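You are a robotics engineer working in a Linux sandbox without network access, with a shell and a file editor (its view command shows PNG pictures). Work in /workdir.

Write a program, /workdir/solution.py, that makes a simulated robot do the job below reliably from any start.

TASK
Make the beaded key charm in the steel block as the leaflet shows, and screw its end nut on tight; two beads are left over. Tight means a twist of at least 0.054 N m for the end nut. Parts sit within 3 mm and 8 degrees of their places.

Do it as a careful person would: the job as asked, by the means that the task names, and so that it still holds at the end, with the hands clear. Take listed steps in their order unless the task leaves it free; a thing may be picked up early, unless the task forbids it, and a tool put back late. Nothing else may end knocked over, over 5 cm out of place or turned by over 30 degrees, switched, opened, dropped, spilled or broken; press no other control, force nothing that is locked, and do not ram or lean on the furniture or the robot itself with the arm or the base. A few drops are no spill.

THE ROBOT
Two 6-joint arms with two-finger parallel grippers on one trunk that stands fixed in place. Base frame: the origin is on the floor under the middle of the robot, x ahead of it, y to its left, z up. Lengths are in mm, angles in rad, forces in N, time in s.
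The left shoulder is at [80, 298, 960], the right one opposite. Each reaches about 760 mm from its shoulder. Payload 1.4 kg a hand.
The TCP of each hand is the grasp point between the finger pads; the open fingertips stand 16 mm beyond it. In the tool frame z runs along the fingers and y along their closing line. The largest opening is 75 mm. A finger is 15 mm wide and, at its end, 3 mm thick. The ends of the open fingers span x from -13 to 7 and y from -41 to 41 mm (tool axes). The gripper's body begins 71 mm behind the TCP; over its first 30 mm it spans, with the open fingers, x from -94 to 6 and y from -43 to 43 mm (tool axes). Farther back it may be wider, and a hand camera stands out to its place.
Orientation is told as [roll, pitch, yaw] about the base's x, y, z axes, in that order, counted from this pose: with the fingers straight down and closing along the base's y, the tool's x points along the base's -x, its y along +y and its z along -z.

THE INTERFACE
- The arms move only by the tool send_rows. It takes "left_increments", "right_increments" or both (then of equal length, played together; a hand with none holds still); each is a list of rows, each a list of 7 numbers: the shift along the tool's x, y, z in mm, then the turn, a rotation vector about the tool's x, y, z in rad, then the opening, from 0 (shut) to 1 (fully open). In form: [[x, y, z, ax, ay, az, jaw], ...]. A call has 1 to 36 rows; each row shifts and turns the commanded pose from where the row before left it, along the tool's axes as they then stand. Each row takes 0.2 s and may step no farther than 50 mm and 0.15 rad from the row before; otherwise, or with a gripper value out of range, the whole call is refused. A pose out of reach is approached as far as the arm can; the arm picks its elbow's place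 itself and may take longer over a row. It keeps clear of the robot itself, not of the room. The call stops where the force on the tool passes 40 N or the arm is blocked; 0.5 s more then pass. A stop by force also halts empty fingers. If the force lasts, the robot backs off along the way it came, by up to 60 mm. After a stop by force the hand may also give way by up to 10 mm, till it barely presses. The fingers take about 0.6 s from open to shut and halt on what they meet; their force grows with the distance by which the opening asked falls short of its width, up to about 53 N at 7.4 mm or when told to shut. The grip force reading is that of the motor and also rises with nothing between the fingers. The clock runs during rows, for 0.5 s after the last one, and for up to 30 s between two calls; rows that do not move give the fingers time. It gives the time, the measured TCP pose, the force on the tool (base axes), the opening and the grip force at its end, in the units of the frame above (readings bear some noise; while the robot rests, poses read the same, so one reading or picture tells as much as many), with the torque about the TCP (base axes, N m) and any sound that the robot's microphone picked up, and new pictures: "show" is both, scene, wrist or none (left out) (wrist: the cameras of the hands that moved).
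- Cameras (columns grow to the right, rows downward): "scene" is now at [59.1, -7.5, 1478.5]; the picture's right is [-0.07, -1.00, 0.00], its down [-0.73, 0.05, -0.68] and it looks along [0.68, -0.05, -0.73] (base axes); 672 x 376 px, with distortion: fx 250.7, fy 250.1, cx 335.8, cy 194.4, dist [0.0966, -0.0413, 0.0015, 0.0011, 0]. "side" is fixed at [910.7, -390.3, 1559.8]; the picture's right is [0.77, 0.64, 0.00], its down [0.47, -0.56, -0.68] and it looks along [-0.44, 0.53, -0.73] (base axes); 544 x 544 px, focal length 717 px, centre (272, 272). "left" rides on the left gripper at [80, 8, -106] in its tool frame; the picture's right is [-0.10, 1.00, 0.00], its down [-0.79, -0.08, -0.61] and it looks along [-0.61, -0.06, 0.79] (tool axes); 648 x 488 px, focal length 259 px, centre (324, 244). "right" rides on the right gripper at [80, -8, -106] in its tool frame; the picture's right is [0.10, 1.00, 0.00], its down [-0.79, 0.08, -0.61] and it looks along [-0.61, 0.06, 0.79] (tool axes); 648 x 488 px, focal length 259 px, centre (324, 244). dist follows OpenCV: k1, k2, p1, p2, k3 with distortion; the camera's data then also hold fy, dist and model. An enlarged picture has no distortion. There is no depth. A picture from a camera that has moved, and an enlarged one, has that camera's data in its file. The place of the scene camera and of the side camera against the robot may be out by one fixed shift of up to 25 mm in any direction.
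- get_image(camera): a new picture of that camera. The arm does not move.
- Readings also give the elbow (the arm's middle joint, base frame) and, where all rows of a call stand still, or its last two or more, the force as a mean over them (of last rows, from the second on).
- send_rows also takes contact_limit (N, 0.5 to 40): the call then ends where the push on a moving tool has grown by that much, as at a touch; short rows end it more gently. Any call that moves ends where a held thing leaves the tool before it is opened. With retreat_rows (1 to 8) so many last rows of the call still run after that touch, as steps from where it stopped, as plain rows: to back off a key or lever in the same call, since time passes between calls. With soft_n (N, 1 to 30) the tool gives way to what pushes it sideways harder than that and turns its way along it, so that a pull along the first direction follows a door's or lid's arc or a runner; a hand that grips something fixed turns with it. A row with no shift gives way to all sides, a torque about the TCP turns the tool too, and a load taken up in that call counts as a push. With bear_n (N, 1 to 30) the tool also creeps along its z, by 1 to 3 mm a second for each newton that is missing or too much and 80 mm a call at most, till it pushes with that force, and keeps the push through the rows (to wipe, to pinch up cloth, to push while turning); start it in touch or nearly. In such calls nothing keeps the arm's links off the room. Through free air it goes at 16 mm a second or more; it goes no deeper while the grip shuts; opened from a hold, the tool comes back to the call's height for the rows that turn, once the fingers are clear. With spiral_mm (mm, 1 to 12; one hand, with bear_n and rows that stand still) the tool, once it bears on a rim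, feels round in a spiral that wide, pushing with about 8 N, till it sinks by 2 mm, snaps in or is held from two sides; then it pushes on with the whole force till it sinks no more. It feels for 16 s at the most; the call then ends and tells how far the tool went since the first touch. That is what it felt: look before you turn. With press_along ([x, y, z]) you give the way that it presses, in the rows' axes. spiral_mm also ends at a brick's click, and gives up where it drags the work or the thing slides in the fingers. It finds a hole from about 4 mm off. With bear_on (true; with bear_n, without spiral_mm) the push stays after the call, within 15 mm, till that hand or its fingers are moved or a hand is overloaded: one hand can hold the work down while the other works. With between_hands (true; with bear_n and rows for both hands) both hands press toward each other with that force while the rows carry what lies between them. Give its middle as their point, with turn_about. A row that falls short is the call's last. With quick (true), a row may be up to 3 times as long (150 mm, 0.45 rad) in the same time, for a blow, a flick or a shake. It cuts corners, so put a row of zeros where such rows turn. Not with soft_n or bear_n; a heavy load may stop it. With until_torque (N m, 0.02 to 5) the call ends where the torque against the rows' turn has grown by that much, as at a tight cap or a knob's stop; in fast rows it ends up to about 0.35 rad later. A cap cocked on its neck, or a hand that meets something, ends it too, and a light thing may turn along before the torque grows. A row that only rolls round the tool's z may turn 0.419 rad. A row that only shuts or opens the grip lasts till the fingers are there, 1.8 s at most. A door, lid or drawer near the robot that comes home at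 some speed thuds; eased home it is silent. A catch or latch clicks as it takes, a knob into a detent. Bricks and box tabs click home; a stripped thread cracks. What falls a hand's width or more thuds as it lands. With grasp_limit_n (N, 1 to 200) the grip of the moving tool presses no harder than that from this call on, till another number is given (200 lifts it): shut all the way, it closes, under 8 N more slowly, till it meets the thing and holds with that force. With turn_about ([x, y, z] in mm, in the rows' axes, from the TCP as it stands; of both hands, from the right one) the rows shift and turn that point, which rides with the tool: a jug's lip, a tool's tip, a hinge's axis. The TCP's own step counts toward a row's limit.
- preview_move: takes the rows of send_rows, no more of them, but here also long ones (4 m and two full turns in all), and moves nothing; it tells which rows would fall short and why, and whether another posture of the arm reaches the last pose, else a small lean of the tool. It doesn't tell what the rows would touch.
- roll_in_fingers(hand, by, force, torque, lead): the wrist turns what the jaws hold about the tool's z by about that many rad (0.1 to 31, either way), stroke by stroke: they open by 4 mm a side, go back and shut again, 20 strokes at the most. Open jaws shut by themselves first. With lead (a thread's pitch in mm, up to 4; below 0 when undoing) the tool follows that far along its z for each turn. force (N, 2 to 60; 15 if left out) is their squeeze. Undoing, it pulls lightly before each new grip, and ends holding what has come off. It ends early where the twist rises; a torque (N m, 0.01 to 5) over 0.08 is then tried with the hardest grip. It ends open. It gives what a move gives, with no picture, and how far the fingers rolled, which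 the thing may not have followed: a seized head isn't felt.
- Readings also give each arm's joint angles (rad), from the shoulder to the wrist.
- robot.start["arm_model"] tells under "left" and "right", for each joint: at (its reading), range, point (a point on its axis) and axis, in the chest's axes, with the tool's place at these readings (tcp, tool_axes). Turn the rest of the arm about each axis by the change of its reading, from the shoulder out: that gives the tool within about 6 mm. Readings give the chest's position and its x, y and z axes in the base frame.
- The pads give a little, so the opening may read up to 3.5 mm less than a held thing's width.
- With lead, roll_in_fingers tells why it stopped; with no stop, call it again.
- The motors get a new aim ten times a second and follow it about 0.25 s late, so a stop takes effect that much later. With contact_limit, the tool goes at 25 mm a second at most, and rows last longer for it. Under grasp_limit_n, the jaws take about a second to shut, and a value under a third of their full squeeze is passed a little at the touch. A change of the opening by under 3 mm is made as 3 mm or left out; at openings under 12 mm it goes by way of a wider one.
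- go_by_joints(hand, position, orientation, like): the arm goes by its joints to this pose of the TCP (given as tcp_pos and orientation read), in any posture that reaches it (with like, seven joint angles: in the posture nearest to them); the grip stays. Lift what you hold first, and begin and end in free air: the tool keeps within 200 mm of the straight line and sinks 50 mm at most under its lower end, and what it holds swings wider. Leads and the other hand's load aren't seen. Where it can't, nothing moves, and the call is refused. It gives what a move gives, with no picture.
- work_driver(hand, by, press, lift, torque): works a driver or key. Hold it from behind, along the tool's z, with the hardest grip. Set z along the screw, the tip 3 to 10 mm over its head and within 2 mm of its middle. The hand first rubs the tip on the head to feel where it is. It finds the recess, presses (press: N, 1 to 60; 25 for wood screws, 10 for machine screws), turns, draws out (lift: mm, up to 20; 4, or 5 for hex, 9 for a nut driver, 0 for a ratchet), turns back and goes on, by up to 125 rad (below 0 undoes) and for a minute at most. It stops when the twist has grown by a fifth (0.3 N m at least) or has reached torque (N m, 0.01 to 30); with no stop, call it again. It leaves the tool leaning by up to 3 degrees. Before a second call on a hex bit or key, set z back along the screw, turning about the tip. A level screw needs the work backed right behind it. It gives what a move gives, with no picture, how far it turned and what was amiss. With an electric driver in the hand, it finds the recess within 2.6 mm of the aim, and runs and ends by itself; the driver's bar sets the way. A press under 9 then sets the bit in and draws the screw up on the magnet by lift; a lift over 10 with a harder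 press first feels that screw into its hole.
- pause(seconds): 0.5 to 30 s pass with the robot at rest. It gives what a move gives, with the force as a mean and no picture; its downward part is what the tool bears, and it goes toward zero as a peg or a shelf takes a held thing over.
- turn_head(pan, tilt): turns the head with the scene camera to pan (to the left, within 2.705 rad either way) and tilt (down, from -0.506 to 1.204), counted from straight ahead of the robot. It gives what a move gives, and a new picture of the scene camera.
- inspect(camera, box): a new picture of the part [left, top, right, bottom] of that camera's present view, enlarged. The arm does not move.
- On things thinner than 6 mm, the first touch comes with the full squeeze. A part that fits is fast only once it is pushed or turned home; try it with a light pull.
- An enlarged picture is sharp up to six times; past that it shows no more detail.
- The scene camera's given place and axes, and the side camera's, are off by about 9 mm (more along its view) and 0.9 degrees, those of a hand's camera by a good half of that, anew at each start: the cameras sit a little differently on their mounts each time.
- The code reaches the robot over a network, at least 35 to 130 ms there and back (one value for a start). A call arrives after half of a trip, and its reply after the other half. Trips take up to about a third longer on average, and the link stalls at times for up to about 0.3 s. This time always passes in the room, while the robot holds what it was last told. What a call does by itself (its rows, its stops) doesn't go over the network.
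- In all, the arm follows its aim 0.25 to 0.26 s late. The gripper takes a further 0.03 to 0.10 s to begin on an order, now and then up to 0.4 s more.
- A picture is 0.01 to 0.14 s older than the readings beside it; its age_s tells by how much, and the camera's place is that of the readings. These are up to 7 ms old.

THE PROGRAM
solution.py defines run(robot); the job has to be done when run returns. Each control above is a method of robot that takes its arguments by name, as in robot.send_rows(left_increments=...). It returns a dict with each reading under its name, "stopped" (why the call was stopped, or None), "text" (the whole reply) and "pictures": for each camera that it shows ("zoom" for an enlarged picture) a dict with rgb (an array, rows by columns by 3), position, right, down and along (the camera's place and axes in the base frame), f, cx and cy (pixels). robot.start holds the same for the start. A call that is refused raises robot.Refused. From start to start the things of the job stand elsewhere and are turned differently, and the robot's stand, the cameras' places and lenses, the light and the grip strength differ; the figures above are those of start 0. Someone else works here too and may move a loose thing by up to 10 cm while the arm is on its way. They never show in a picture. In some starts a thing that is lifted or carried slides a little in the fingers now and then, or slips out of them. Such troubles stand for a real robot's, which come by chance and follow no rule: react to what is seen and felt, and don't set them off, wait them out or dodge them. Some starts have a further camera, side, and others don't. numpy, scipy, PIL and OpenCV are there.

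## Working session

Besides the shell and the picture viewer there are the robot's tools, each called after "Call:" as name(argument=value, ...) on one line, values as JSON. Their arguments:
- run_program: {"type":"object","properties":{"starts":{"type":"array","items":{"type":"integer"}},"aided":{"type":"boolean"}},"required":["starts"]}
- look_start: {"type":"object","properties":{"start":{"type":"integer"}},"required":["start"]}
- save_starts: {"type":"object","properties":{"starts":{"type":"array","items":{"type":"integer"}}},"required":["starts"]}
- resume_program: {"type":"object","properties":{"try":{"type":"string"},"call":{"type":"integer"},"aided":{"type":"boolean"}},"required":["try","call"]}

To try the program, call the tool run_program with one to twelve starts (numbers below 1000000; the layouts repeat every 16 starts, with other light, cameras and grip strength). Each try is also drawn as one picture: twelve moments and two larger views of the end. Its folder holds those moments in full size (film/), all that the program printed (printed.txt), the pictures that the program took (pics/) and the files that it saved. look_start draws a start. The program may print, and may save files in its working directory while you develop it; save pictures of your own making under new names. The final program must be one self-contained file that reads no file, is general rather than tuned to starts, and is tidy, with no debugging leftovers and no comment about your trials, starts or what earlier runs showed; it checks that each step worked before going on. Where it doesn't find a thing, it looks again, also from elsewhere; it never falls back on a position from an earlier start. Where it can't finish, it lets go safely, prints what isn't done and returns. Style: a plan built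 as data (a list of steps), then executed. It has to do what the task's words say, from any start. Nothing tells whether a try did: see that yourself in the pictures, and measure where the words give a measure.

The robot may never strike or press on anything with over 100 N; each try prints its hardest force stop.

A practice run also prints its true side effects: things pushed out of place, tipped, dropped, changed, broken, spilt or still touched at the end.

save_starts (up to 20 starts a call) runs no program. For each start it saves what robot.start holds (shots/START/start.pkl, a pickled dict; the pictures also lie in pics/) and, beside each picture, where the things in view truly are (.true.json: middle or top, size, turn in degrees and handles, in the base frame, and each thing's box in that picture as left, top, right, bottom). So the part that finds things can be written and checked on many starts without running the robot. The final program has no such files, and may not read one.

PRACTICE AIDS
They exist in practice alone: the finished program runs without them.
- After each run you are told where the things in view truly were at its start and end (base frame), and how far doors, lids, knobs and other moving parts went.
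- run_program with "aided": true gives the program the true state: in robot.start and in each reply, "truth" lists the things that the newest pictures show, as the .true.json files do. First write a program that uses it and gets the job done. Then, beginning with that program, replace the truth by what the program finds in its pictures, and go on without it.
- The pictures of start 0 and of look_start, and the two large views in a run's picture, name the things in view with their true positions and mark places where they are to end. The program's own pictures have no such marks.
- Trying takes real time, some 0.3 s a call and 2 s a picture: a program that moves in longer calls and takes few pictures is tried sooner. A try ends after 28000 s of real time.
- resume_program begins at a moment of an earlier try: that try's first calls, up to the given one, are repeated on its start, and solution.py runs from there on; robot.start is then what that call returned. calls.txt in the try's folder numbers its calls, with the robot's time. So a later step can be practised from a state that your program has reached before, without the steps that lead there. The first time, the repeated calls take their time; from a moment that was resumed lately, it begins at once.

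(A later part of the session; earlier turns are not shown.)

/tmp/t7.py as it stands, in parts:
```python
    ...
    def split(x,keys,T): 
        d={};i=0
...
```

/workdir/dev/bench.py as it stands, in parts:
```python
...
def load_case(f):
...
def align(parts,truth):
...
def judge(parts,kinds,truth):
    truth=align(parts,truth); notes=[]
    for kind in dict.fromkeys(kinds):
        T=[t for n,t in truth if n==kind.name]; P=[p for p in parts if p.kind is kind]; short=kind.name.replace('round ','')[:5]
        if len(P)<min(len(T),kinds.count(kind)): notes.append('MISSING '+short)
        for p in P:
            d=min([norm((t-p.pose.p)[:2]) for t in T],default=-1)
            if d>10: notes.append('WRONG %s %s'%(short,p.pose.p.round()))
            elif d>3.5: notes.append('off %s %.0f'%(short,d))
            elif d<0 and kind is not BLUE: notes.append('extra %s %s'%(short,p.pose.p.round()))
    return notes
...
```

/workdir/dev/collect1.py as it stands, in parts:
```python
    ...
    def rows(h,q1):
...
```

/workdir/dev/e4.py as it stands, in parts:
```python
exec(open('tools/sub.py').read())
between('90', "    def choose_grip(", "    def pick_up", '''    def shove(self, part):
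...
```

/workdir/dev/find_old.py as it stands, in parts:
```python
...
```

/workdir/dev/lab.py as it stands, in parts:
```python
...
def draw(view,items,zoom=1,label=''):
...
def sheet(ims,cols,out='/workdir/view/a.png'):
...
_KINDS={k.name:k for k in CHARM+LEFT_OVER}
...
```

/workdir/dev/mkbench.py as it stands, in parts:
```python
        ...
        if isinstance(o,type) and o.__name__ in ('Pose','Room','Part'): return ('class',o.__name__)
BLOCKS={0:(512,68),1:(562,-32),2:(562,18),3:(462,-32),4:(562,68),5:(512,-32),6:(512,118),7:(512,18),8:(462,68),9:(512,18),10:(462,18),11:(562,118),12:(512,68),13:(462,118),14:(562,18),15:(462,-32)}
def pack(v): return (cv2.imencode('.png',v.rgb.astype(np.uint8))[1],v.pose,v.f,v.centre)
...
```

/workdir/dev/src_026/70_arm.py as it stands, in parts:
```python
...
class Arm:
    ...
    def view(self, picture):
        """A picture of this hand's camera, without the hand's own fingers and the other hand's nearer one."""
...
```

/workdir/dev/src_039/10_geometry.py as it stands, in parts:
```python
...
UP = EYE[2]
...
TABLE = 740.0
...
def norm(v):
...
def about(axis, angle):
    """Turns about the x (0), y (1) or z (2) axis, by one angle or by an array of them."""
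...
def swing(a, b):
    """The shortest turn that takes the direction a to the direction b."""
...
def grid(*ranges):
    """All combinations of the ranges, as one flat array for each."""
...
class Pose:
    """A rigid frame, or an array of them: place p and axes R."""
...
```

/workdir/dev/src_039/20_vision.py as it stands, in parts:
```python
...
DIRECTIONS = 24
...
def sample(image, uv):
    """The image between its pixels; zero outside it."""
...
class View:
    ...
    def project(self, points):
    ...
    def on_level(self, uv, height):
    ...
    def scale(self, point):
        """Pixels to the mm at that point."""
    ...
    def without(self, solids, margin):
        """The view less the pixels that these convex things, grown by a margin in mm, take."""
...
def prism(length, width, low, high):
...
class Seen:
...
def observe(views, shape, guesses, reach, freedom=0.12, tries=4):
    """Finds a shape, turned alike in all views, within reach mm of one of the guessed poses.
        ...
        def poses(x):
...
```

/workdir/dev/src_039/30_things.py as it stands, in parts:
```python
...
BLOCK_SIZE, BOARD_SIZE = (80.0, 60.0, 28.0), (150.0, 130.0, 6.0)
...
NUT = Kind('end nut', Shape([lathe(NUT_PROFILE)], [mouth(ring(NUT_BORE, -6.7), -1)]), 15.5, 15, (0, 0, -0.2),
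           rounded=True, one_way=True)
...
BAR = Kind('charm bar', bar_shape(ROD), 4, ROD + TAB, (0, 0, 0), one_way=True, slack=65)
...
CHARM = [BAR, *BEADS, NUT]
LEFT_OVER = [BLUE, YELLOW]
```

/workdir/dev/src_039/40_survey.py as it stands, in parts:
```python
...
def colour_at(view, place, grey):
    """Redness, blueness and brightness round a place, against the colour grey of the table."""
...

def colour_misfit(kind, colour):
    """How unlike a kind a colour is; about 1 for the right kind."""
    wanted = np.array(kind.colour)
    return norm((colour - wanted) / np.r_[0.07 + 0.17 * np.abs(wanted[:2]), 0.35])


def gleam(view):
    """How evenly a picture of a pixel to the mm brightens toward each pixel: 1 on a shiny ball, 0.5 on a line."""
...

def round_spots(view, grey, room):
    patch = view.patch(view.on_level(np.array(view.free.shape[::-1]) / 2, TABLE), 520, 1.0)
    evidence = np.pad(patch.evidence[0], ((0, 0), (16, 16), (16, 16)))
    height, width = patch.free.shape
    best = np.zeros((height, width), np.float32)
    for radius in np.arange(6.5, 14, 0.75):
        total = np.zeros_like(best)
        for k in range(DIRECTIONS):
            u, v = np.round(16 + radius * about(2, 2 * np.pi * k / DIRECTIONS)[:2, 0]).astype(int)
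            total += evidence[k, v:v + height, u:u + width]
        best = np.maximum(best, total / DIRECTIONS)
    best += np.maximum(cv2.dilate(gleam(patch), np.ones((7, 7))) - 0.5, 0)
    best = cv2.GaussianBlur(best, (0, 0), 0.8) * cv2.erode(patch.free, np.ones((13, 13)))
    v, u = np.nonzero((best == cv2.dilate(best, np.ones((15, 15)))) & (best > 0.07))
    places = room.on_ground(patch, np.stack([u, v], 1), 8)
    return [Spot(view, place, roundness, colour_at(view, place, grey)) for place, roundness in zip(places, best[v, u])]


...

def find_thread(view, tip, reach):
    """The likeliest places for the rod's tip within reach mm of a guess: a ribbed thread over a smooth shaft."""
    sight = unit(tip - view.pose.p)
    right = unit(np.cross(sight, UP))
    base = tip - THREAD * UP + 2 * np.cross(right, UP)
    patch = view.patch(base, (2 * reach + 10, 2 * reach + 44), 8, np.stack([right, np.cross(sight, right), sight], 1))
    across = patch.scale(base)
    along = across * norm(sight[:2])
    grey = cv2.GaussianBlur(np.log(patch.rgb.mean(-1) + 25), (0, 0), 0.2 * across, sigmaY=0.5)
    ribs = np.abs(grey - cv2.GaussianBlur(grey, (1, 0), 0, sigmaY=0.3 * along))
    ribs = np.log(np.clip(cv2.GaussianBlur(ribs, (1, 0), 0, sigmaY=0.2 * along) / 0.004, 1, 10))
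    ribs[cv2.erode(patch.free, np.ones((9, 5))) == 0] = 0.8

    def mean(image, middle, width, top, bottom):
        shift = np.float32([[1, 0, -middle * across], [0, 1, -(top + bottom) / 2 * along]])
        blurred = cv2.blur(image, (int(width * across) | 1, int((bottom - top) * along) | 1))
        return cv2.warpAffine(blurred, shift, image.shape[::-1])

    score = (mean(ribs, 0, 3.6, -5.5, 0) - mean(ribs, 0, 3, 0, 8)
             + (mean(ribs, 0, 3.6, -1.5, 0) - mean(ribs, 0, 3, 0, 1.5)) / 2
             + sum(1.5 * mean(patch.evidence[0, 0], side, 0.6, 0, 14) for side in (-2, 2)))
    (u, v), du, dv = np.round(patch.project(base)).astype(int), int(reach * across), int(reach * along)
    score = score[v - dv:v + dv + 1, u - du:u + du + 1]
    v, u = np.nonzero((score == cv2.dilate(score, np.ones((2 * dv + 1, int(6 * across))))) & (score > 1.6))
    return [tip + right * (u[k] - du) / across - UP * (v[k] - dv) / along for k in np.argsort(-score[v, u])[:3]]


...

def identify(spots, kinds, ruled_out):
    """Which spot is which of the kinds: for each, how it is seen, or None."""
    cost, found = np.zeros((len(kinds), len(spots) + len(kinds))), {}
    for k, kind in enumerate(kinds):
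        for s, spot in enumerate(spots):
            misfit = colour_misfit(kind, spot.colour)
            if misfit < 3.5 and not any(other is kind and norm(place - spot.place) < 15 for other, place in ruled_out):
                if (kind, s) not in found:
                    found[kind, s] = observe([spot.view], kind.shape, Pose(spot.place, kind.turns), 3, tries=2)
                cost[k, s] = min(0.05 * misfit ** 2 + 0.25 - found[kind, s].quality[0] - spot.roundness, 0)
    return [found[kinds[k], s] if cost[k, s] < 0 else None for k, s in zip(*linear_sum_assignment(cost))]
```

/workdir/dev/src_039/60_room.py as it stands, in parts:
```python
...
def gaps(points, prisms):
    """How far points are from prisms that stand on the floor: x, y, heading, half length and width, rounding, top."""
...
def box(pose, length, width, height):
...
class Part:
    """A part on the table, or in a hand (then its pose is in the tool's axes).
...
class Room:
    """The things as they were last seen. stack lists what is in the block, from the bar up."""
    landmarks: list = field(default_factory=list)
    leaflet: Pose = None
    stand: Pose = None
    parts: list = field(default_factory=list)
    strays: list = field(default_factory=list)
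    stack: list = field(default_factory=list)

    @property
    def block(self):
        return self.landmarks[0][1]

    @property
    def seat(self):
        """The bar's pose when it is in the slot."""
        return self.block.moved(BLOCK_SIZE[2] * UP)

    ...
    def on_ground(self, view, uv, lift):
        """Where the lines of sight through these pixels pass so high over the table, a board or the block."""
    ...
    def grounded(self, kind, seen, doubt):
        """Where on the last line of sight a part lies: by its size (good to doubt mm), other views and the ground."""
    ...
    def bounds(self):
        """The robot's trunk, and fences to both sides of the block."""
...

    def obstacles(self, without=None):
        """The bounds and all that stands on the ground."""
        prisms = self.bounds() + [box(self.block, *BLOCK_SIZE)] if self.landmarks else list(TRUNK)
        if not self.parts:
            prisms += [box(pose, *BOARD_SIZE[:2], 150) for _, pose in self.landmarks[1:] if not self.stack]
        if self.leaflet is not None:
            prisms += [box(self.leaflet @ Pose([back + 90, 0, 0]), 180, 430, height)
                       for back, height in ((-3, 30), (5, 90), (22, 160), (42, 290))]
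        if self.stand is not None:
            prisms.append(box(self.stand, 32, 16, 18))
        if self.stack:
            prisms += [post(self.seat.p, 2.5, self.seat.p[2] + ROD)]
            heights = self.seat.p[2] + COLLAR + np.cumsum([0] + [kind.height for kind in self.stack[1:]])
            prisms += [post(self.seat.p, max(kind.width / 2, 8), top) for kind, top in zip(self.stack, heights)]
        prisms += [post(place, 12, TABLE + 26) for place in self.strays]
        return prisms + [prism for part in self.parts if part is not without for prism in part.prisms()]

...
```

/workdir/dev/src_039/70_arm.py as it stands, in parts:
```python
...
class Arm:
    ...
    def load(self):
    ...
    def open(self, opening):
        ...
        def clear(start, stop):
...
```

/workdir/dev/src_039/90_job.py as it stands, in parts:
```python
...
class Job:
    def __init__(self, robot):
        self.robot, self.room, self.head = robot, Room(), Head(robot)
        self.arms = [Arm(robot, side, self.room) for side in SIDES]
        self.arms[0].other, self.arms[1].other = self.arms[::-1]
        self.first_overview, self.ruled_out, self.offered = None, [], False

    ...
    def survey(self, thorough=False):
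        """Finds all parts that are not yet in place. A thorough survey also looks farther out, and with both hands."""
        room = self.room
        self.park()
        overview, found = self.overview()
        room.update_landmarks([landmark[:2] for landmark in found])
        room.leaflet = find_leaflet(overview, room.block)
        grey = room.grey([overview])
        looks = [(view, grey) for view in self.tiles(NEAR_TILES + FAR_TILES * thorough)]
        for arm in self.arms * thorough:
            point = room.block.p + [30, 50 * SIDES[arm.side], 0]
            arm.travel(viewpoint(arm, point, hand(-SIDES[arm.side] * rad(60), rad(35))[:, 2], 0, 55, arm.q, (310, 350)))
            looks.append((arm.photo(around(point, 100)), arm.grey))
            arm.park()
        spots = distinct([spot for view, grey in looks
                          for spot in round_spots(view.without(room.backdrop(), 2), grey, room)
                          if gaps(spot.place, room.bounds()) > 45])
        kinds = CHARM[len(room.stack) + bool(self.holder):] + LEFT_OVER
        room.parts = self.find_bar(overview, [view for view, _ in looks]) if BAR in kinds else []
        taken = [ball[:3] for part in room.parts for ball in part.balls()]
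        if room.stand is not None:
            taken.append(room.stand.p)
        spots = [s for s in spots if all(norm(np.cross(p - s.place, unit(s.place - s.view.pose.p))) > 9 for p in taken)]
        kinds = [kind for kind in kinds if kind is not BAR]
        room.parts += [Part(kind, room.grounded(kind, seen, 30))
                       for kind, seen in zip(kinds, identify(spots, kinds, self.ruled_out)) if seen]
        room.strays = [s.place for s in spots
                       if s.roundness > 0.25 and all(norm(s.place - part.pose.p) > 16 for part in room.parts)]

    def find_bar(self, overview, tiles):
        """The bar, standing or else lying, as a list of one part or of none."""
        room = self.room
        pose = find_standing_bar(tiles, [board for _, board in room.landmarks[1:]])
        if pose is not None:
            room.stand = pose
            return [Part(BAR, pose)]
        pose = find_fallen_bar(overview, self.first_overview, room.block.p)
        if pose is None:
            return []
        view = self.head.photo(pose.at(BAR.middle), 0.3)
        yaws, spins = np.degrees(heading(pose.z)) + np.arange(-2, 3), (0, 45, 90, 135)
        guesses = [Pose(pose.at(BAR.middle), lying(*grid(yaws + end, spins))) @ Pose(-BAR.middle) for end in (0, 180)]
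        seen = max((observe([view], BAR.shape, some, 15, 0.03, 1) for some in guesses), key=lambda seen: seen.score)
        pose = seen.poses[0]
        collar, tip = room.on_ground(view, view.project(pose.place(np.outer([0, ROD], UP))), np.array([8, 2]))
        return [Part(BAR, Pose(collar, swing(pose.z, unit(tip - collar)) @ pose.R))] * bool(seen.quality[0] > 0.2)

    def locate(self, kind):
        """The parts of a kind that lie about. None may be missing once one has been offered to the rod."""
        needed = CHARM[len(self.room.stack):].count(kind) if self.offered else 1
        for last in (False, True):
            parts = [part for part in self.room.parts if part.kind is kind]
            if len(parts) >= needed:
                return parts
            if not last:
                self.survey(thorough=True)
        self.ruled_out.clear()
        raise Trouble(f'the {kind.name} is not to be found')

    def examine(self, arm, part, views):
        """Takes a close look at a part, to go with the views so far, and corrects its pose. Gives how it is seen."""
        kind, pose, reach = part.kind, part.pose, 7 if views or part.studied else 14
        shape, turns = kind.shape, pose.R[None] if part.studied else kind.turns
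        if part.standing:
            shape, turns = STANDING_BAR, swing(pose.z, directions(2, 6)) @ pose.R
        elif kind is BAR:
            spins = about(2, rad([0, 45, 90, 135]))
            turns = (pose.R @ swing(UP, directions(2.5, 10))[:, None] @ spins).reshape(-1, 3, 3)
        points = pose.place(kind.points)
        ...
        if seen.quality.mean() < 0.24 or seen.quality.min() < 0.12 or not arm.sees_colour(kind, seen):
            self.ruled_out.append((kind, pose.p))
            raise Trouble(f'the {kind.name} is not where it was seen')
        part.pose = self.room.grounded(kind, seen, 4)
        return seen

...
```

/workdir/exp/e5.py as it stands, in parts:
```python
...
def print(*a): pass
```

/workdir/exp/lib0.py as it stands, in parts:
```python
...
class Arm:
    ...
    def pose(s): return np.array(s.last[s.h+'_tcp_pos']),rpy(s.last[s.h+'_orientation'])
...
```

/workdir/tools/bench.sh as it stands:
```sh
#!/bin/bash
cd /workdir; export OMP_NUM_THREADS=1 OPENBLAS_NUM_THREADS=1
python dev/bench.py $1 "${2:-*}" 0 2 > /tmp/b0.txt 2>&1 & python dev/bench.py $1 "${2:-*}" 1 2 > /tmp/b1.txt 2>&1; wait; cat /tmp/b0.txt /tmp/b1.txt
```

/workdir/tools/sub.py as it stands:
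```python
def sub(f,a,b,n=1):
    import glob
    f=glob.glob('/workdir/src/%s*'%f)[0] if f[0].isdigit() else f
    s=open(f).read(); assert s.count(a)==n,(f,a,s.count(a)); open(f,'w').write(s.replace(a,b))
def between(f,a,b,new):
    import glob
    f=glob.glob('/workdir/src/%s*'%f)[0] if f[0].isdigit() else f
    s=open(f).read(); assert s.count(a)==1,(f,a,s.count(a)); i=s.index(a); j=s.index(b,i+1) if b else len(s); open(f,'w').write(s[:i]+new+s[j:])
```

```bash
cd /workdir && sed -i 's/4:(562,68),5:(512,-32),6:(512,118),7:(512,18)/4:(462,18),5:(512,68),6:(512,18),7:(512,-32)/' dev/mkbench.py && rm dev/bench/mid_* && OMP_NUM_THREADS=1 python dev/mkbench.py mid > /tmp/mid.txt 2>&1; wc -l /tmp/mid.txt; cut -c15- /tmp/mid.txt | sed 's/.pkl//' | tr '\n' ';'; time tools/bench.sh dev/find_old.py "mid*"
```

```text
137 /tmp/mid.txt
028_33_59 7 10 9;028_33_74 7 10 9;028_36_58 7 10 10;028_39_52 7 10 9;028_42_57 7 10 9;028_42_74 7 10 10;029_49_57 7 10 9;029_49_70 7 10 9;029_52_60 7 10 10;029_52_116 7 10 10;029_52_251 7 7 7;029_55_59 7 10 9;029_55_103 7 10 8;029_55_201 7 7 6;029_55_269 7 6 5;029_55_419 7 3 2;029_56_57 7 10 10;029_56_259 7 7 6;029_56_287 7 6 5;029_56_382 7 3 3;029_58_57 7 10 10;029_58_71 7 10 10;029_58_84 7 10 10;029_58_110 7 10 10;029_58_137 7 10 10;029_58_206 7 10 10;029_59_55 7 10 8;029_59_141 7 10 8;029_59_237 7 8 6;029_59_303 7 6 5;029_59_317 7 7 6;029_59_383 7 6 4;029_59_429 7 5 4;029_59_498 7 4 2;029_59_531 7 3 2;029_59_569 7 3 1;029_59_599 7 3 1;029_59_675 7 2 0;029_61_57 7 10 10;029_61_70 7 10 10;029_61_83 7 10 10;029_61_96 7 10 10;029_61_202 7 10 10;029_62_60 7 10 9;029_62_158 7 10 9;029_62_351 7 7 5;029_62_378 7 6 5;029_62_480 7 4 4;029_62_586 7 3 2;029_62_615 13 3 2;031_49_56 7 10 9;031_49_157 7 10 9;031_49_302 7 7 6;031_49_368 7 6 5;031_52_56 7 10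 10;031_58_56 7 10 9;031_58_74 7 10 10;031_58_357 7 10 9;031_58_454 7 7 7;031_58_519 7 6 6;031_58_678 7 3 2;031_61_57 7 10 10;031_61_142 7 10 10;031_61_283 7 7 6;031_61_310 7 6 6;031_61_446 7 3 3;031_61_525 7 3 3;031_62_56 7 10 8;031_62_271 7 10 9;031_75_58 7 10 8;032_82_162 7 7 6;032_83_320 7 4 3;032_84_269 7 4 4;032_84_363 7 3 3;032_86_229 7 6 5;032_87_119 7 9 9;032_87_318 7 5 5;032_87_372 7 5 4;032_89_127 7 9 8;033_49_56 7 10 9;033_49_149 7 10 9;033_49_303 7 7 6;033_49_367 7 6 5;033_49_466 7 4 3;033_49_530 7 3 2;033_49_587 13 3 2;033_52_56 7 10 10;033_62_56 7 10 8;033_62_142 7 10 8;033_62_297 7 7 5;033_62_360 7 6 4;033_62_442 7 4 3;033_62_550 7 3 1;033_75_58 7 10 8;033_75_140 7 10 8;033_75_283 7 7 5;033_75_354 7 6 4;033_75_493 7 3 1;033_75_552 13 3 1;033_75_623 7 3 2;033_75_712 13 3 2;033_92_56 7 10 10;033_92_159 7 10 10;033_92_308 7 7 7;033_92_374 7 6 6;033_92_509 7 3 3;033_92_563 7 2 3;033_92_607 7 2 2;033_92_741 7 3 10;033_93_56 7 10 10;033_93_118 7 10 10;033_93_259 7 7 7;033_93_326 7 6 6;033_93_482 7 3 3;033_94_56 7 10 8;033_94_162 7 10 8;033_94_318 7 7 5;033_94_341 7 7 4;033_94_368 7 6 4;033_94_531 7 3 1;033_95_57 7 10 9;033_95_139 7 10 8;033_95_206 7 7 6;033_95_260 7 7 6;033_95_321 7 6 5;033_95_353 7 5 5;033_95_429 7 3 2;033_95_473 7 3 2;036_52_105 7 10 10;037_75_556 17 2 1;040_317_192 7 7 7;040_317_319 7 5 5;040_317_359 7 4 4;040_320_125 7 9 9;040_320_195 7 8 8;040_320_284 7 6 6;040_320_331 17 6 6;mid_028_42_57 [] strays 1
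mid_029_52_60 [] strays 1
mid_029_55_201 [] strays 1
mid_029_55_419 [] strays 1
mid_029_56_259 ['extra white [444.  32. 781.]'] 
mid_029_56_382 ['off end n 5'] 
mid_029_58_110 ['WRONG brass [ 412. -208.  755.]', 'off end n 5'] 
mid_029_58_206 ['WRONG brass [849. 303. 747.]', 'WRONG brass [722.  43. 748.]', 'WRONG birch [753. 155. 750.]', 'WRONG teal  [741.  44. 751.]', 'WRONG white [505. -45. 753.]', 'WRONG red b [843. 237. 749.]', 'WRONG walnu [845. 267. 751.]', 'WRONG end n [823.  46. 748.]', 'WRONG blue  [485. 161. 754.]', 'MISSING yello'] strays 5
mid_029_58_71 ['WRONG brass [477. -81. 754.]'] 
mid_029_59_141 ['extra yello [512. -67. 754.]'] 
mid_029_59_303 ['extra yello [512. -67. 754.]'] strays 1
mid_029_59_383 ['extra yello [512. -67. 753.]'] 
mid_029_59_498 ['extra yello [512. -67. 754.]'] 
mid_029_59_55 ['extra yello [512. -67. 753.]'] 
mid_029_59_599 ['extra yello [512. -67. 754.]'] 
mid_029_61_202 ['WRONG brass [ 423. -140.  755.]'] 
mid_029_61_70 ['WRONG brass [ 442. -165.  755.]'] 
mid_029_61_96 ['WRONG brass [ 425. -142.  754.]'] 
mid_029_62_351 ['extra white [ 570. -405.  758.]', 'off walnu 4', 'off end n 6'] 
mid_029_62_480 ['off brass 5', 'off yello 4'] 
mid_029_62_60 ['off walnu 4'] 
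mid_031_49_157 [] strays 1
mid_031_49_368 [] strays 1
mid_031_62_56 ['off walnu 4', 'extra yello [ 523. -154.  753.]'] 
mid_032_84_269 [] strays 1
mid_032_86_229 ['off walnu 4'] 
mid_033_49_303 [] strays 1
mid_033_49_466 [] strays 1
mid_033_49_56 [] strays 1
mid_033_52_56 [] strays 1
mid_033_62_297 ['off walnu 4', 'extra yello [ 522. -153.  753.]'] 
mid_033_62_442 ['extra yello [ 522. -153.  753.]'] 
mid_033_62_56 ['off walnu 4', 'extra yello [ 522. -153.  753.]'] 
mid_033_75_283 ['extra yello [510. -69. 753.]'] strays 1
mid_033_75_493 ['WRONG end n [536. 146. 749.]', 'extra yello [510. -69. 753.]'] 
mid_033_75_58 ['extra yello [511. -70. 754.]'] 
mid_033_75_712 ['WRONG end n [796. 495. 749.]', 'extra yello [510. -69. 753.]'] 
mid_033_92_741 ['WRONG end n [ 395. -184.  749.]'] strays 3
mid_033_94_162 ['extra yello [ 522. -155.  754.]'] 
mid_033_94_341 ['extra yello [ 522. -155.  754.]'] 
mid_033_94_531 ['extra yello [ 522. -155.  753.]'] 
mid_033_95_139 ['WRONG brass [ 515. -161.  754.]'] 
mid_033_95_260 ['off white 5'] strays 1
mid_033_95_353 [] strays 1
mid_033_95_473 [] strays 1
mid_036_52_105 [] strays 1
mid_040_317_192 ['WRONG brass [478. -31. 754.]'] 
mid_040_317_359 ['WRONG brass [478. -31. 754.]'] 
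mid_040_320_195 ['MISSING red b', 'WRONG brass [546. 243. 746.]'] strays 1
mid_040_320_331 ['MISSING red b', 'WRONG walnu [731. 452. 750.]', 'WRONG brass [755. 442. 748.]'] strays 2
cases 69 cpu each 4.0
mid_028_39_52 [] strays 1
mid_028_42_74 [] strays 1
mid_029_49_70 ['WRONG brass [ 497. -396.  755.]', 'WRONG end n [ 396. -437.  751.]'] 
mid_029_55_103 ['WRONG brass [ 535. -158.  754.]'] 
mid_029_55_269 [] strays 1
mid_029_58_137 ['WRONG brass [ 385. -230.  754.]', 'off end n 4'] 
mid_029_58_57 ['WRONG brass [ 383. -344.  754.]', 'off end n 5'] 
mid_029_58_84 ['WRONG brass [ 457. -150.  755.]', 'off end n 4'] 
mid_029_59_237 ['extra yello [512. -67. 753.]'] 
mid_029_59_317 ['extra yello [512. -67. 753.]'] 
mid_029_59_429 ['extra yello [512. -67. 753.]'] 
mid_029_59_531 ['extra yello [512. -67. 753.]'] 
mid_029_59_569 ['extra yello [512. -67. 754.]'] 
mid_029_59_675 ['extra yello [512. -67. 753.]'] 
mid_029_61_83 ['WRONG brass [ 427. -162.  755.]'] 
mid_029_62_158 ['off walnu 4', 'off end n 6'] 
mid_029_62_586 ['off yello 5'] 
mid_029_62_615 ['off yello 5'] strays 1
mid_031_49_302 [] strays 1
mid_031_49_56 [] strays 1
mid_031_58_678 ['extra end n [432. -13. 776.]'] 
mid_031_61_310 [] strays 1
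mid_031_62_271 ['off walnu 4', 'extra yello [ 523. -154.  754.]'] 
mid_031_75_58 ['extra yello [510. -70. 754.]'] 
mid_032_83_320 ['off end n 4'] strays 1
mid_032_84_363 [] strays 1
mid_033_49_149 [] strays 1
mid_033_49_367 [] strays 1
mid_033_49_530 ['WRONG end n [531.  -3. 749.]'] strays 1
mid_033_49_587 ['WRONG end n [531.  -3. 749.]'] strays 1
mid_033_62_142 ['off walnu 4', 'extra yello [ 522. -153.  753.]'] 
mid_033_62_360 ['off walnu 6', 'extra yello [ 522. -153.  753.]'] 
mid_033_62_550 ['extra yello [ 522. -153.  754.]'] 
mid_033_75_140 ['extra yello [511. -70. 754.]'] 
mid_033_75_354 ['extra yello [511. -69. 753.]'] 
mid_033_75_552 ['WRONG end n [797. 495. 749.]', 'extra yello [510. -69. 753.]'] 
mid_033_75_623 ['WRONG end n [536. 146. 750.]', 'extra yello [510. -69. 753.]'] 
mid_033_94_318 ['extra yello [ 522. -155.  754.]'] 
mid_033_94_368 ['extra yello [ 522. -155.  754.]'] 
mid_033_94_56 ['extra yello [ 522. -155.  753.]'] 
mid_033_95_206 [] strays 1
mid_033_95_321 [] strays 1
mid_033_95_429 [] strays 1
mid_033_95_57 [] strays 1
mid_037_75_556 ['extra yello [510. -69. 753.]'] 
mid_040_317_319 ['WRONG brass [478. -31. 755.]'] 
mid_040_320_125 ['MISSING red b', 'off walnu 4', 'WRONG brass [547. 244. 746.]'] strays 1
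mid_040_320_284 ['MISSING red b', 'off brass 8'] strays 1
cases 68 cpu each 4.0
real	4m43.348s
user	8m56.779s
sys	0m17.581s
```

```bash
cd /workdir && rm dev/bench/mid_029_58_* dev/bench/mid_029_49_70.pkl dev/bench/mid_033_92_741.pkl dev/bench/mid_029_61_{70,83,96,202}.pkl && sed -i "s/elif d<0 and kind is not BLUE/elif d<0 and kind not in LEFT_OVER/" dev/bench.py && cat > dev/find_new.py <<'E'
@dataclass
class Spot:
    """Something about as round, as large and of the same colour as a kind of part."""
    kind: Kind
    view: View
    grey: np.ndarray
    place: np.ndarray
    merit: float
    roundness: float

def colour_of(rgb, grey):
    red, green, blue = np.moveaxis(np.log((rgb + 10.0) / (grey + 10)), -1, 0)
    return np.stack([red - green, blue - green, (red + green + blue) / 3], -1)

RADII=np.arange(6.5, 14, 0.75)
def roundness(view):
    evidence = np.pad(view.evidence[0], ((0, 0), (16, 16), (16, 16)))
    height, width = view.free.shape
    total = np.zeros((len(RADII), height, width), np.float32)
    for k in range(DIRECTIONS):
        for plane, (u, v) in zip(total, np.round(16 + RADII[:, None] * about(2, 2 * np.pi * k / DIRECTIONS)[:2, 0]).astype(int)):
            plane += evidence[k, v:v + height, u:u + width]
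    return total / DIRECTIONS

def find_spots(view, grey, room, kinds):
    patch = view.patch(view.on_level(np.array(view.free.shape[::-1]) / 2, TABLE), 520, 1.0)
    rings, usable = roundness(patch), cv2.erode(patch.free, np.ones((13, 13))) > 0
    colours = colour_of(cv2.medianBlur(patch.rgb.astype(np.uint8), 11), grey)
    shine = np.maximum(cv2.dilate(gleam(patch), np.ones((7, 7))) - 0.5, 0)
    for kind in dict.fromkeys(kinds):
        sizes = (RADII > kind.width / 2 - 1.5) & (RADII < norm(kind.points).max() + 0.5)
        round_ = cv2.GaussianBlur(rings[sizes].max(0) + shine * (kind is NUT), (0, 0), 0.8)
        merit = np.where(usable, round_ - 0.03 * colour_misfit(kind, colours) ** 2, -1)
        v, u = np.nonzero((merit == cv2.dilate(merit, np.ones((9, 9)))) & (merit > -0.1) & (round_>0.02))
        for place, m, r in zip(room.on_ground(patch, np.stack([u, v], 1), 8), merit[v, u], round_[v,u]):
            yield Spot(kind, view, grey, place, m, r)

def distinct(spots, apart):
    kept = []
    for spot in sorted(spots, key=lambda s: -s.merit):
        if all(norm(spot.place - other.place) > apart for other in kept):
            kept.append(spot)
    return kept

def backdrop(room):
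    s=room.backdrop()+[room.stand.place(prism(28,14,-16,0))]
    for p in room.parts: s+=[p.pose.place(x) for x in BAR.shape.solids]
    return s
def candidates(room,looks,kinds):
    spots=[s for view,grey in looks for s in find_spots(view.without(backdrop(room),2),grey,room,kinds) if gaps(s.place, room.bounds()) > 45]
    return {kind:distinct([s for s in spots if s.kind is kind],4)[:8] for kind in dict.fromkeys(kinds)}
E
cat > dev/stat1.py <<'E'
exec(open('dev/bench.py').read().split("if __name__")[0]); exec(open('dev/find_new.py').read())
k=int(sys.argv[1]); out=[]
for f in sorted(glob.glob('dev/bench/*.pkl'))[k::2]:
    room,looks,kinds,truth=load_case(f); C=candidates(room,looks,kinds); rows=[]
    for kind,S in C.items():
        for rank,s in enumerate(S[:6]):
            seen=observe([s.view],kind.shape,Pose(s.place,kind.turns),4,tries=2); p=room.grounded(kind,seen,30)
            c=colour_at(s.view,seen.poses.p[0],s.grey)
            a=np.linspace(0,2*np.pi,24,endpoint=False); ringpx=s.view.project(seen.poses.p[0])+np.c_[np.cos(a),np.sin(a)]*(norm(kind.points).max()+5)*s.view.scale(s.place)
            rows.append(dict(kind=kind.name,rank=rank,place=s.place,merit=s.merit,round=s.roundness,q=seen.quality[0],score=seen.score,colour=c,misfit=colour_misfit(kind,c),p=p.p,z=p.z,around=colour_of(sample(s.view.rgb,ringpx),s.grey)))
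    best=[Part(_KINDS[r['kind']],Pose(r['p'])) for r in rows if r['rank']==0]
    out.append((f,[x.name for x in kinds],align(best,truth),rows,room.block.p))
    pickle.dump(out,open('/tmp/stat%d.pkl'%k,'wb'))
E
export OMP_NUM_THREADS=1 OPENBLAS_NUM_THREADS=1; (python dev/stat1.py 0 > /tmp/s0.txt 2>&1 &); timeout 560 python dev/stat1.py 1; cat /tmp/s0.txt; python -c "
import pickle;print(len(pickle.load(open('/tmp/stat0.pkl','rb'))))"; ls dev/bench | wc -l
```

```text
94
189
```

```bash
cd /workdir && sleep 15; cat > dev/stat2.py <<'E'
import pickle,numpy as np,collections
np.set_printoptions(precision=2,suppress=True,linewidth=170)
D=pickle.load(open('/tmp/stat0.pkl','rb'))+pickle.load(open('/tmp/stat1.pkl','rb')); print(len(D))
norm=np.linalg.norm
pos=collections.defaultdict(list);neg=collections.defaultdict(list);oth=collections.defaultdict(list)
for f,kinds,truth,rows,block in D:
    for n,t in truth:
        if n not in kinds: continue
        R=[r for r in rows if r['kind']==n and norm((r['p']-t)[:2])<4]
        if not R: print('no candidate',f[10:-4],n,t.round(),[(r['p']-t).round() for r in rows if r['kind']==n and norm(r['p']-t)<20])
        else: r=max(R,key=lambda r:r['q']+r['round']); r['f']=f; pos[n].append(r)
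    for r in rows:
        r['f']=f
        d=[(norm((r['p']-t)[:2]),n) for n,t in truth]
        if not d: continue
        if min(d)[0]>14 and not r['kind'].startswith(('round blue','yellow')): neg[r['kind']].append(r)
        elif min(d)[1]!=r['kind'] and min(d)[0]<14: r['is']=min(d)[1]; oth[r['kind']].append(r)
for n in pos:
    print(n)
    for lab,R,pc in (('true ',pos[n],[0,2,50]),('false',neg[n],[50,98,100]),('other',oth[n],[50,98,100])):
        if R: print('   ',lab,len(R),*['%s %s'%(k,np.percentile([r[k] for r in R],pc if k not in('misfit','rank') else 100-np.array(pc))) for k in ('rank','round','q','misfit')])
    print('    colour',np.median([r['colour'] for r in pos[n]],0),np.std([r['colour'] for r in pos[n]],0))
E
python dev/stat2.py
```

```text
189
no candidate first_22 end nut [559. -39. 747.] [array([-5., -1.,  2.])]
no candidate mid_029_62_586 yellow faceted bead [ 501. -346.  753.] [array([ 3., -3.,  0.])]
no candidate mid_029_62_615 yellow faceted bead [ 501. -346.  753.] [array([ 3., -3.,  0.])]
no candidate mid_033_49_530 end nut [215.  90.   7.] []
no candidate mid_033_49_587 end nut [215.  90.   7.] []
no candidate mid_033_75_552 end nut [355.  31. 747.] []
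no candidate mid_033_75_623 end nut [355.  31. 747.] []
no candidate mid_029_56_382 end nut [417.  16. 747.] [array([-5., -2.,  2.])]
no candidate mid_029_62_480 brass spacer bead [ 515. -394.  751.] [array([ 3., -3.,  0.])]
no candidate mid_029_62_480 yellow faceted bead [ 501. -346.  753.] [array([ 3., -3.,  0.])]
no candidate mid_033_75_493 end nut [355.  31. 747.] []
no candidate mid_033_75_712 end nut [355.  31. 747.] []
no candidate mid_040_320_284 brass spacer bead [559. 251. 745.] [array([-12.,  -8.,   1.])]
brass spacer bead
    true  265 rank [3. 3. 0.] round [0.09 0.11 0.33] q [0.35 0.53 0.67] misfit [1.44 1.19 0.59]
    false 119 rank [3. 1. 0.] round [0.04 0.31 0.33] q [0.36 0.46 0.46] misfit [3.62 0.73 0.21]
    other 414 rank [3. 1. 0.] round [0.26 0.39 0.41] q [0.39 0.58 0.58] misfit [3.12 1.58 1.41]
    colour [ 0.19 -0.56 -0.38] [0.02 0.04 0.08]
round birch bead
    true  111 rank [0. 0. 0.] round [0.23 0.25 0.44] q [0.68 0.69 0.85] misfit [0.81 0.58 0.24]
    false 36 rank [4. 1. 1.] round [0.04 0.15 0.16] q [0.24 0.37 0.39] misfit [3.79 0.94 0.91]
    other 493 rank [3. 1. 1.] round [0.2  0.44 0.48] q [0.37 0.6  0.73] misfit [2.97 0.99 0.6 ]
    colour [ 0.16 -0.26 -0.16] [0.01 0.02 0.07]
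teal faceted bead
    true  113 rank [0. 0. 0.] round [0.27 0.28 0.35] q [0.51 0.54 0.63] misfit [0.87 0.85 0.36]
    other 1 rank [1. 1. 1.] round [0.44 0.44 0.44] q [0.29 0.29 0.29] misfit [4.16 4.16 4.16]
    colour [-0.87  0.07 -0.59] [0.05 0.01 0.1 ]
white disc bead
    true  128 rank [0. 0. 0.] round [0.11 0.3  0.42] q [0.5  0.62 0.72] misfit [0.97 0.7  0.41]
    false 285 rank [3. 1. 0.] round [0.04 0.08 0.13] q [0.23 0.33 0.38] misfit [1.55 0.38 0.21]
    other 122 rank [1. 1. 0.] round [0.16 0.5  0.53] q [0.21 0.33 0.35] misfit [1.98 0.86 0.75]
    colour [-0.01  0.02  0.33] [0.01 0.01 0.06]
round red bead
    true  149 rank [0. 0. 0.] round [0.2  0.2  0.31] q [0.57 0.57 0.64] misfit [1.19 0.8  0.43]
    false 2 rank [1.5  1.02 1.  ] round [0.11 0.11 0.11] q [0.25 0.26 0.26] misfit [2.3  2.27 2.27]
    colour [ 0.96  0.05 -0.8 ] [0.07 0.03 0.06]
walnut barrel bead
    true  155 rank [5. 4. 0.] round [0.05 0.06 0.24] q [0.45 0.55 0.64] misfit [1.39 1.1  0.51]
    false 120 rank [4. 0. 0.] round [0.14 0.23 0.26] q [0.29 0.42 0.43] misfit [2.86 1.68 1.26]
    other 477 rank [3. 0. 0.] round [0.11 0.51 0.53] q [0.43 0.51 0.52] misfit [3.09 1.72 0.27]
    colour [ 0.27 -0.17 -1.12] [0.03 0.03 0.13]
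end nut
    true  176 rank [3. 2. 0.] round [0.12 0.14 0.35] q [0.25 0.31 0.5 ] misfit [1.06 1.   0.48]
    false 487 rank [4. 1. 0.] round [0.11 0.17 0.21] q [0.31 0.4  0.44] misfit [1.71 0.2  0.03]
    other 387 rank [2. 0. 0.] round [0.2  0.57 0.61] q [0.38 0.57 0.62] misfit [1.68 0.96 0.54]
    colour [ 0.   -0.   -0.09] [0.02 0.02 0.11]
round blue bead
    true  101 rank [0. 0. 0.] round [0.22 0.22 0.4 ] q [0.54 0.55 0.7 ] misfit [0.9  0.87 0.31]
    colour [-0.32  0.6  -0.7 ] [0.03 0.03 0.07]
yellow faceted bead
    true  150 rank [0. 0. 0.] round [0.37 0.4  0.43] q [0.6  0.61 0.64] misfit [0.61 0.57 0.25]
    other 385 rank [2. 1. 1.] round [0.32 0.51 0.53] q [0.29 0.38 0.44] misfit [2.1  1.64 1.39]
    colour [ 0.21 -1.1  -0.39] [0.01 0.05 0.04]
```

```bash
cd /workdir && cat > dev/stat3.py <<'E'
exec(open('dev/stat2.py').read().split("for n in pos:")[0].replace("if not R: print","if not R: str"))
exec(open('dev/bench.py').read().split("if __name__")[0])
ims=[]
def crop(r,lab):
    room,looks,kinds,truth=load_case(r['f']); v=max((v for v,_ in looks),key=lambda v:-norm(v.project(r['place'])/[336,188]-1))
    k=_KINDS[r['kind']]; p=v.patch(r['place'],50,4); im=draw(p,[(k.shape,Pose(r['p'],swing(UP,r['z']+1e-6)))],160/p.free.shape[0],'%s %s\nq%.2f r%.2f m%.1f\n%s'%(lab,r['kind'][:9],r['q'],r['round'],r['misfit'],r['f'][14:-4])); ims.append(im)
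S=lambda r:r['q']+r['round']-.03*r['misfit']**2
def uniq(R):
    seen=set()
    for r in R:
        k=r['f'].split('_')[-2 if 'mid' in r['f'] else -1].replace('.pkl','')
        if k not in seen: seen.add(k); yield r
for n in ('end nut','brass spacer bead','walnut barrel bead'):
    for r in list(uniq(sorted(pos[n],key=S)))[:8]: crop(r,'T')
    for r in list(uniq(sorted(neg[n],key=S)[::-1]))[:8]: crop(r,'F')
sheet(ims,8)
E
python dev/stat3.py
```

```text
189Traceback (most recent call last):
  File "/workdir/dev/stat3.py", line 1, in <module>
    exec(open('dev/stat2.py').read().split("for n in pos:")[0].replace("if not R: print","if not R: str"))
    ~~~~^^^^^^^^^^^^^^^^^^^^^^^^^^^^^^^^^^^^^^^^^^^^^^^^^^^^^^^^^^^^^^^^^^^^^^^^^^^^^^^^^^^^^^^^^^^^^^^^^^
  File "<string>", line 10, in <module>
TypeError: str expected at most 3 arguments, got 5
```

View /workdir/view/a.png

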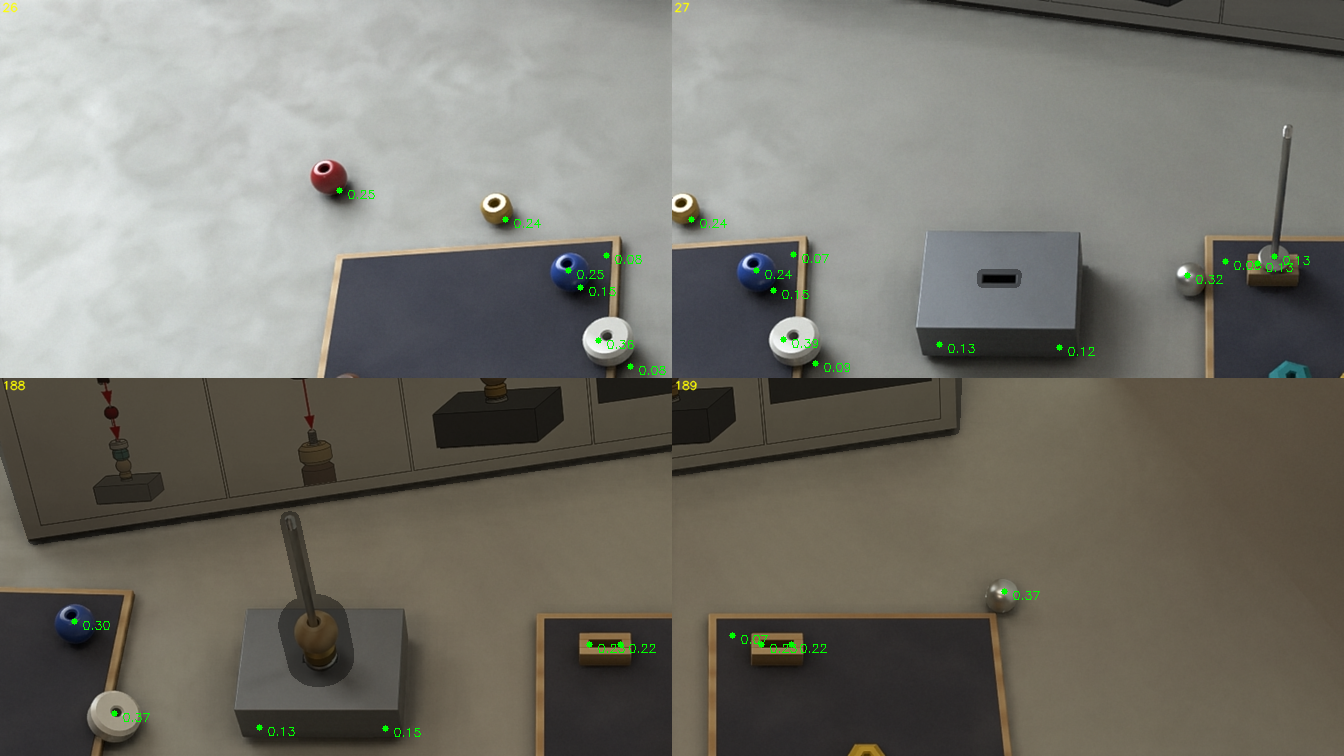

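```bash
cd /workdir && sed -i 's/if not R: str/if not R: (lambda *a:0)/' dev/stat3.py && python dev/stat3.py
```

```text
189
```

View /workdir/view/a.png

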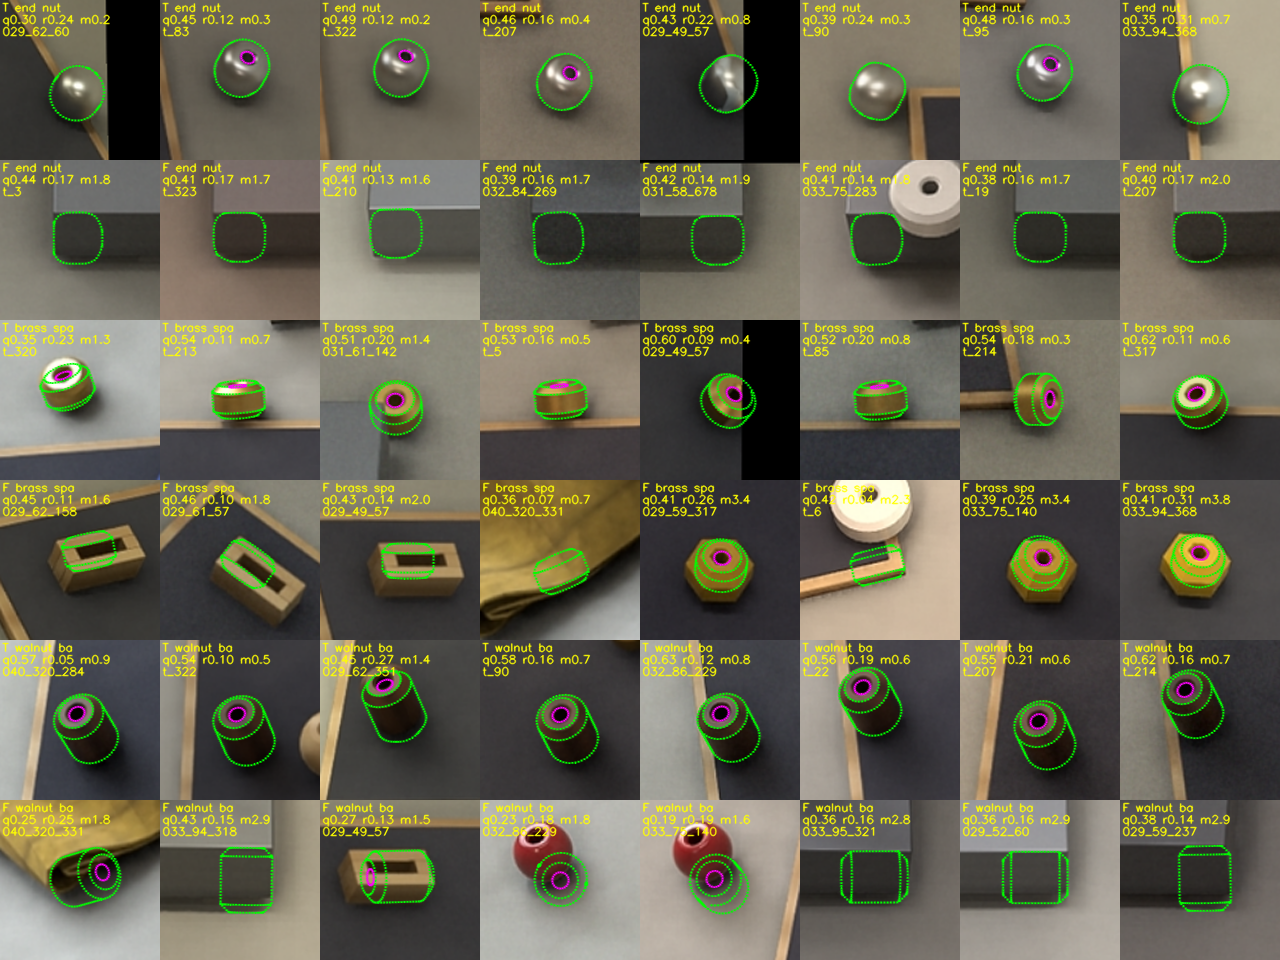

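```bash
cd /workdir && python - <<'E'
exec(open('tools/sub.py').read())
between('40','@dataclass\nclass Spot:','def colour_misfit','''def colour_of(rgb, grey):
    """Redness, blueness and brightness, against the colour grey of the table."""
    red, green, blue = np.moveaxis(np.log((rgb + 10.0) / (grey + 10)), -1, 0)
    return np.stack([red - green, blue - green, (red + green + blue) / 3], -1)


def colour_at(view, place, grey):
    u, v = grid(*[np.linspace(-5, 5, 9) * view.scale(place)] * 2)
    return colour_of(np.median(sample(view.rgb, view.project(place) + np.stack([u, v], 1)), 0), grey)


''')
between('40','def round_spots','def find_thread','''def circles(view, radii):
    """For each radius, how much speaks for a circle round each pixel."""
    evidence = np.pad(view.evidence[0], ((0, 0), (16, 16), (16, 16)))
    height, width = view.free.shape
    totals = np.zeros((len(radii), height, width), np.float32)
    for k in range(DIRECTIONS):
        outward = about(2, 2 * np.pi * k / DIRECTIONS)[:2, 0]
        for total, (u, v) in zip(totals, np.round(16 + radii[:, None] * outward).astype(int)):
            total += evidence[k, v:v + height, u:u + width]
    return totals / DIRECTIONS


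@dataclass
class Spot:
    """Where a view shows something like a kind of part, and how much speaks for it."""
    kind: Kind
    view: View
    pose: Pose
    merit: float

    def fitted(self, room):
        seen = observe([self.view], self.kind.shape, Pose(self.pose.p, self.kind.turns), 6, tries=3)
        return Spot(self.kind, self.view, room.grounded(self.kind, seen, 30), self.merit + seen.quality[0])


def find_spots(view, grey, room, kinds):
    """The spots in a view that are about as round and as large as one of the kinds, and of its colour."""
    patch = view.patch(view.on_level(np.array(view.free.shape[::-1]) / 2, TABLE), 520, 1.0)
    radii, usable = np.arange(6.5, 14, 0.75), cv2.erode(patch.free, np.ones((13, 13))) > 0
    rims, shine = circles(patch, radii), np.maximum(cv2.dilate(gleam(patch), np.ones((7, 7))) - 0.5, 0)
    colours = colour_of(cv2.medianBlur(patch.rgb.astype(np.uint8), 11), grey)
    for kind in dict.fromkeys(kinds):
        fitting = (radii > kind.width / 2 - 1.5) & (radii < norm(kind.points).max() + 0.5)
        roundness = cv2.GaussianBlur(rims[fitting].max(0) + shine * (kind is NUT), (0, 0), 0.8)
        merit = np.where(usable, roundness - 0.05 * colour_misfit(kind, colours) ** 2, -1)
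        v, u = np.nonzero((merit == cv2.dilate(merit, np.ones((9, 9)))) & (merit > -0.15) & (roundness > 0))
        places = room.on_ground(patch, np.stack([u, v], 1), 8)
        yield from (Spot(kind, view, Pose(place), value) for place, value in zip(places, merit[v, u])
                    if room.open_to_parts(place))


def distinct(spots, apart):
    """The spots, best first, less those that are near a better one."""
    kept = []
    for spot in sorted(spots, key=lambda s: -s.merit):
        if all(norm(spot.pose.p - other.pose.p) > apart for other in kept):
            kept.append(spot)
    return kept


''')
between('40','def identify',None,'''def identify(spots, kinds, room, least):
    """Shares the spots out among the kinds, leaving out those of less than the least merit.

    Gives the spots that are parts, and the places of other good ones.
    """
    spots = [spot.fitted(room) for kind in dict.fromkeys(kinds)
             for spot in distinct([s for s in spots if s.kind is kind], 4)[:8]]
    sites = distinct(spots, 11)
    gain, best = np.zeros((len(kinds), len(sites))), {}
    for spot in spots:
        s = np.argmin([norm(site.pose.p - spot.pose.p) for site in sites])
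        value = spot.merit - room.doubt(spot.kind, spot.pose.p) - least
        for k, kind in enumerate(kinds):
            if kind is spot.kind and value > gain[k, s]:
                gain[k, s], best[k, s] = value, spot
    found = [best[pair] for pair in zip(*linear_sum_assignment(-gain)) if pair in best]
    return found, [site.pose.p for site in sites
                   if site.merit > 0.6 and all(norm(site.pose.p - spot.pose.p) > 16 for spot in found)]
''')
sub('60','''    """The things as they were last seen. stack lists what is in the block, from the bar up."""''',
'''    """The things as they were last seen.

    stack lists what is in the block, from the bar up; doubts lists kinds, places where they gave trouble, and weights.
    """''')
sub('60',"    stack: list = field(default_factory=list)\n","    stack: list = field(default_factory=list)\n    doubts: list = field(default_factory=list)\n")
sub('60','''    def obstacles(self, without=None):''','''    def open_to_parts(self, place):
        return gaps(place, self.bounds()) > 45 and gaps(place, [box(self.block, *BLOCK_SIZE)]) > 0

    def doubt(self, kind, place):
        return sum(weight for other, where, weight in self.doubts if other is kind and norm(where - place) < 15)

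    def obstacles(self, without=None):''')
sub('60',"""        if self.stack:
            solids += [self.seat""","""        if self.stand is not None:
            solids.append(self.stand.place(prism(28, 14, -16, 0)))
        solids += [part.pose.place(solid) for part in self.parts if part.kind is BAR for solid in BAR.shape.solids]
        if self.stack:
            solids += [self.seat""")
between('90','        spots = distinct([spot for view, grey','    def find_bar','''        kinds = CHARM[len(room.stack) + bool(self.holder):] + LEFT_OVER
        room.parts = self.find_bar(overview, [view for view, _ in looks]) if BAR in kinds else []
        kinds = [kind for kind in kinds if kind is not BAR]
        spots = [spot for view, its_grey in looks
                 for spot in find_spots(view.without(room.backdrop(), 2), its_grey, room, kinds)]
        found, room.strays = identify(spots, kinds, room, 0.3 if thorough else 0.42)
        room.parts += [Part(spot.kind, spot.pose) for spot in found]

''')
sub('90',"        self.first_overview, self.ruled_out, self.offered = None, [], False","        self.first_overview, self.offered = None, False")
sub('90',"self.ruled_out.clear()","self.room.doubts.clear()")
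sub('90',"self.ruled_out.append((kind, pose.p))","self.room.doubts.append((kind, pose.p, 1.0))")
E
cat > dev/find_src.py <<'E'
MERITS=[]
def find(room,looks,kinds):
    room.doubts=[]
    spots=[spot for view, g in looks for spot in find_spots(view.without(room.backdrop(), 2), g, room, kinds)]
    found,strays=identify(spots,kinds,room,0.3 if len(looks)>7 else 0.42)
    print('#',*['%s %.2f'%(s.kind.name.replace('round ','')[:3],s.merit) for s in found if s.merit<.62])
    return [Part(s.kind,s.pose) for s in found],strays
E
tools/bench.sh dev/find_src.py "first*" > /tmp/o.txt; grep -v "^#" /tmp/o.txt; grep "^# " /tmp/o.txt | tr '\n' ' '
```

```text
first_22 ['off end n 5'] 
cases 32 cpu each 6.2
cases 32 cpu each 6.2
# end 0.55 # end 0.61 # bra 0.62 # end 0.59 # end 0.54 
```

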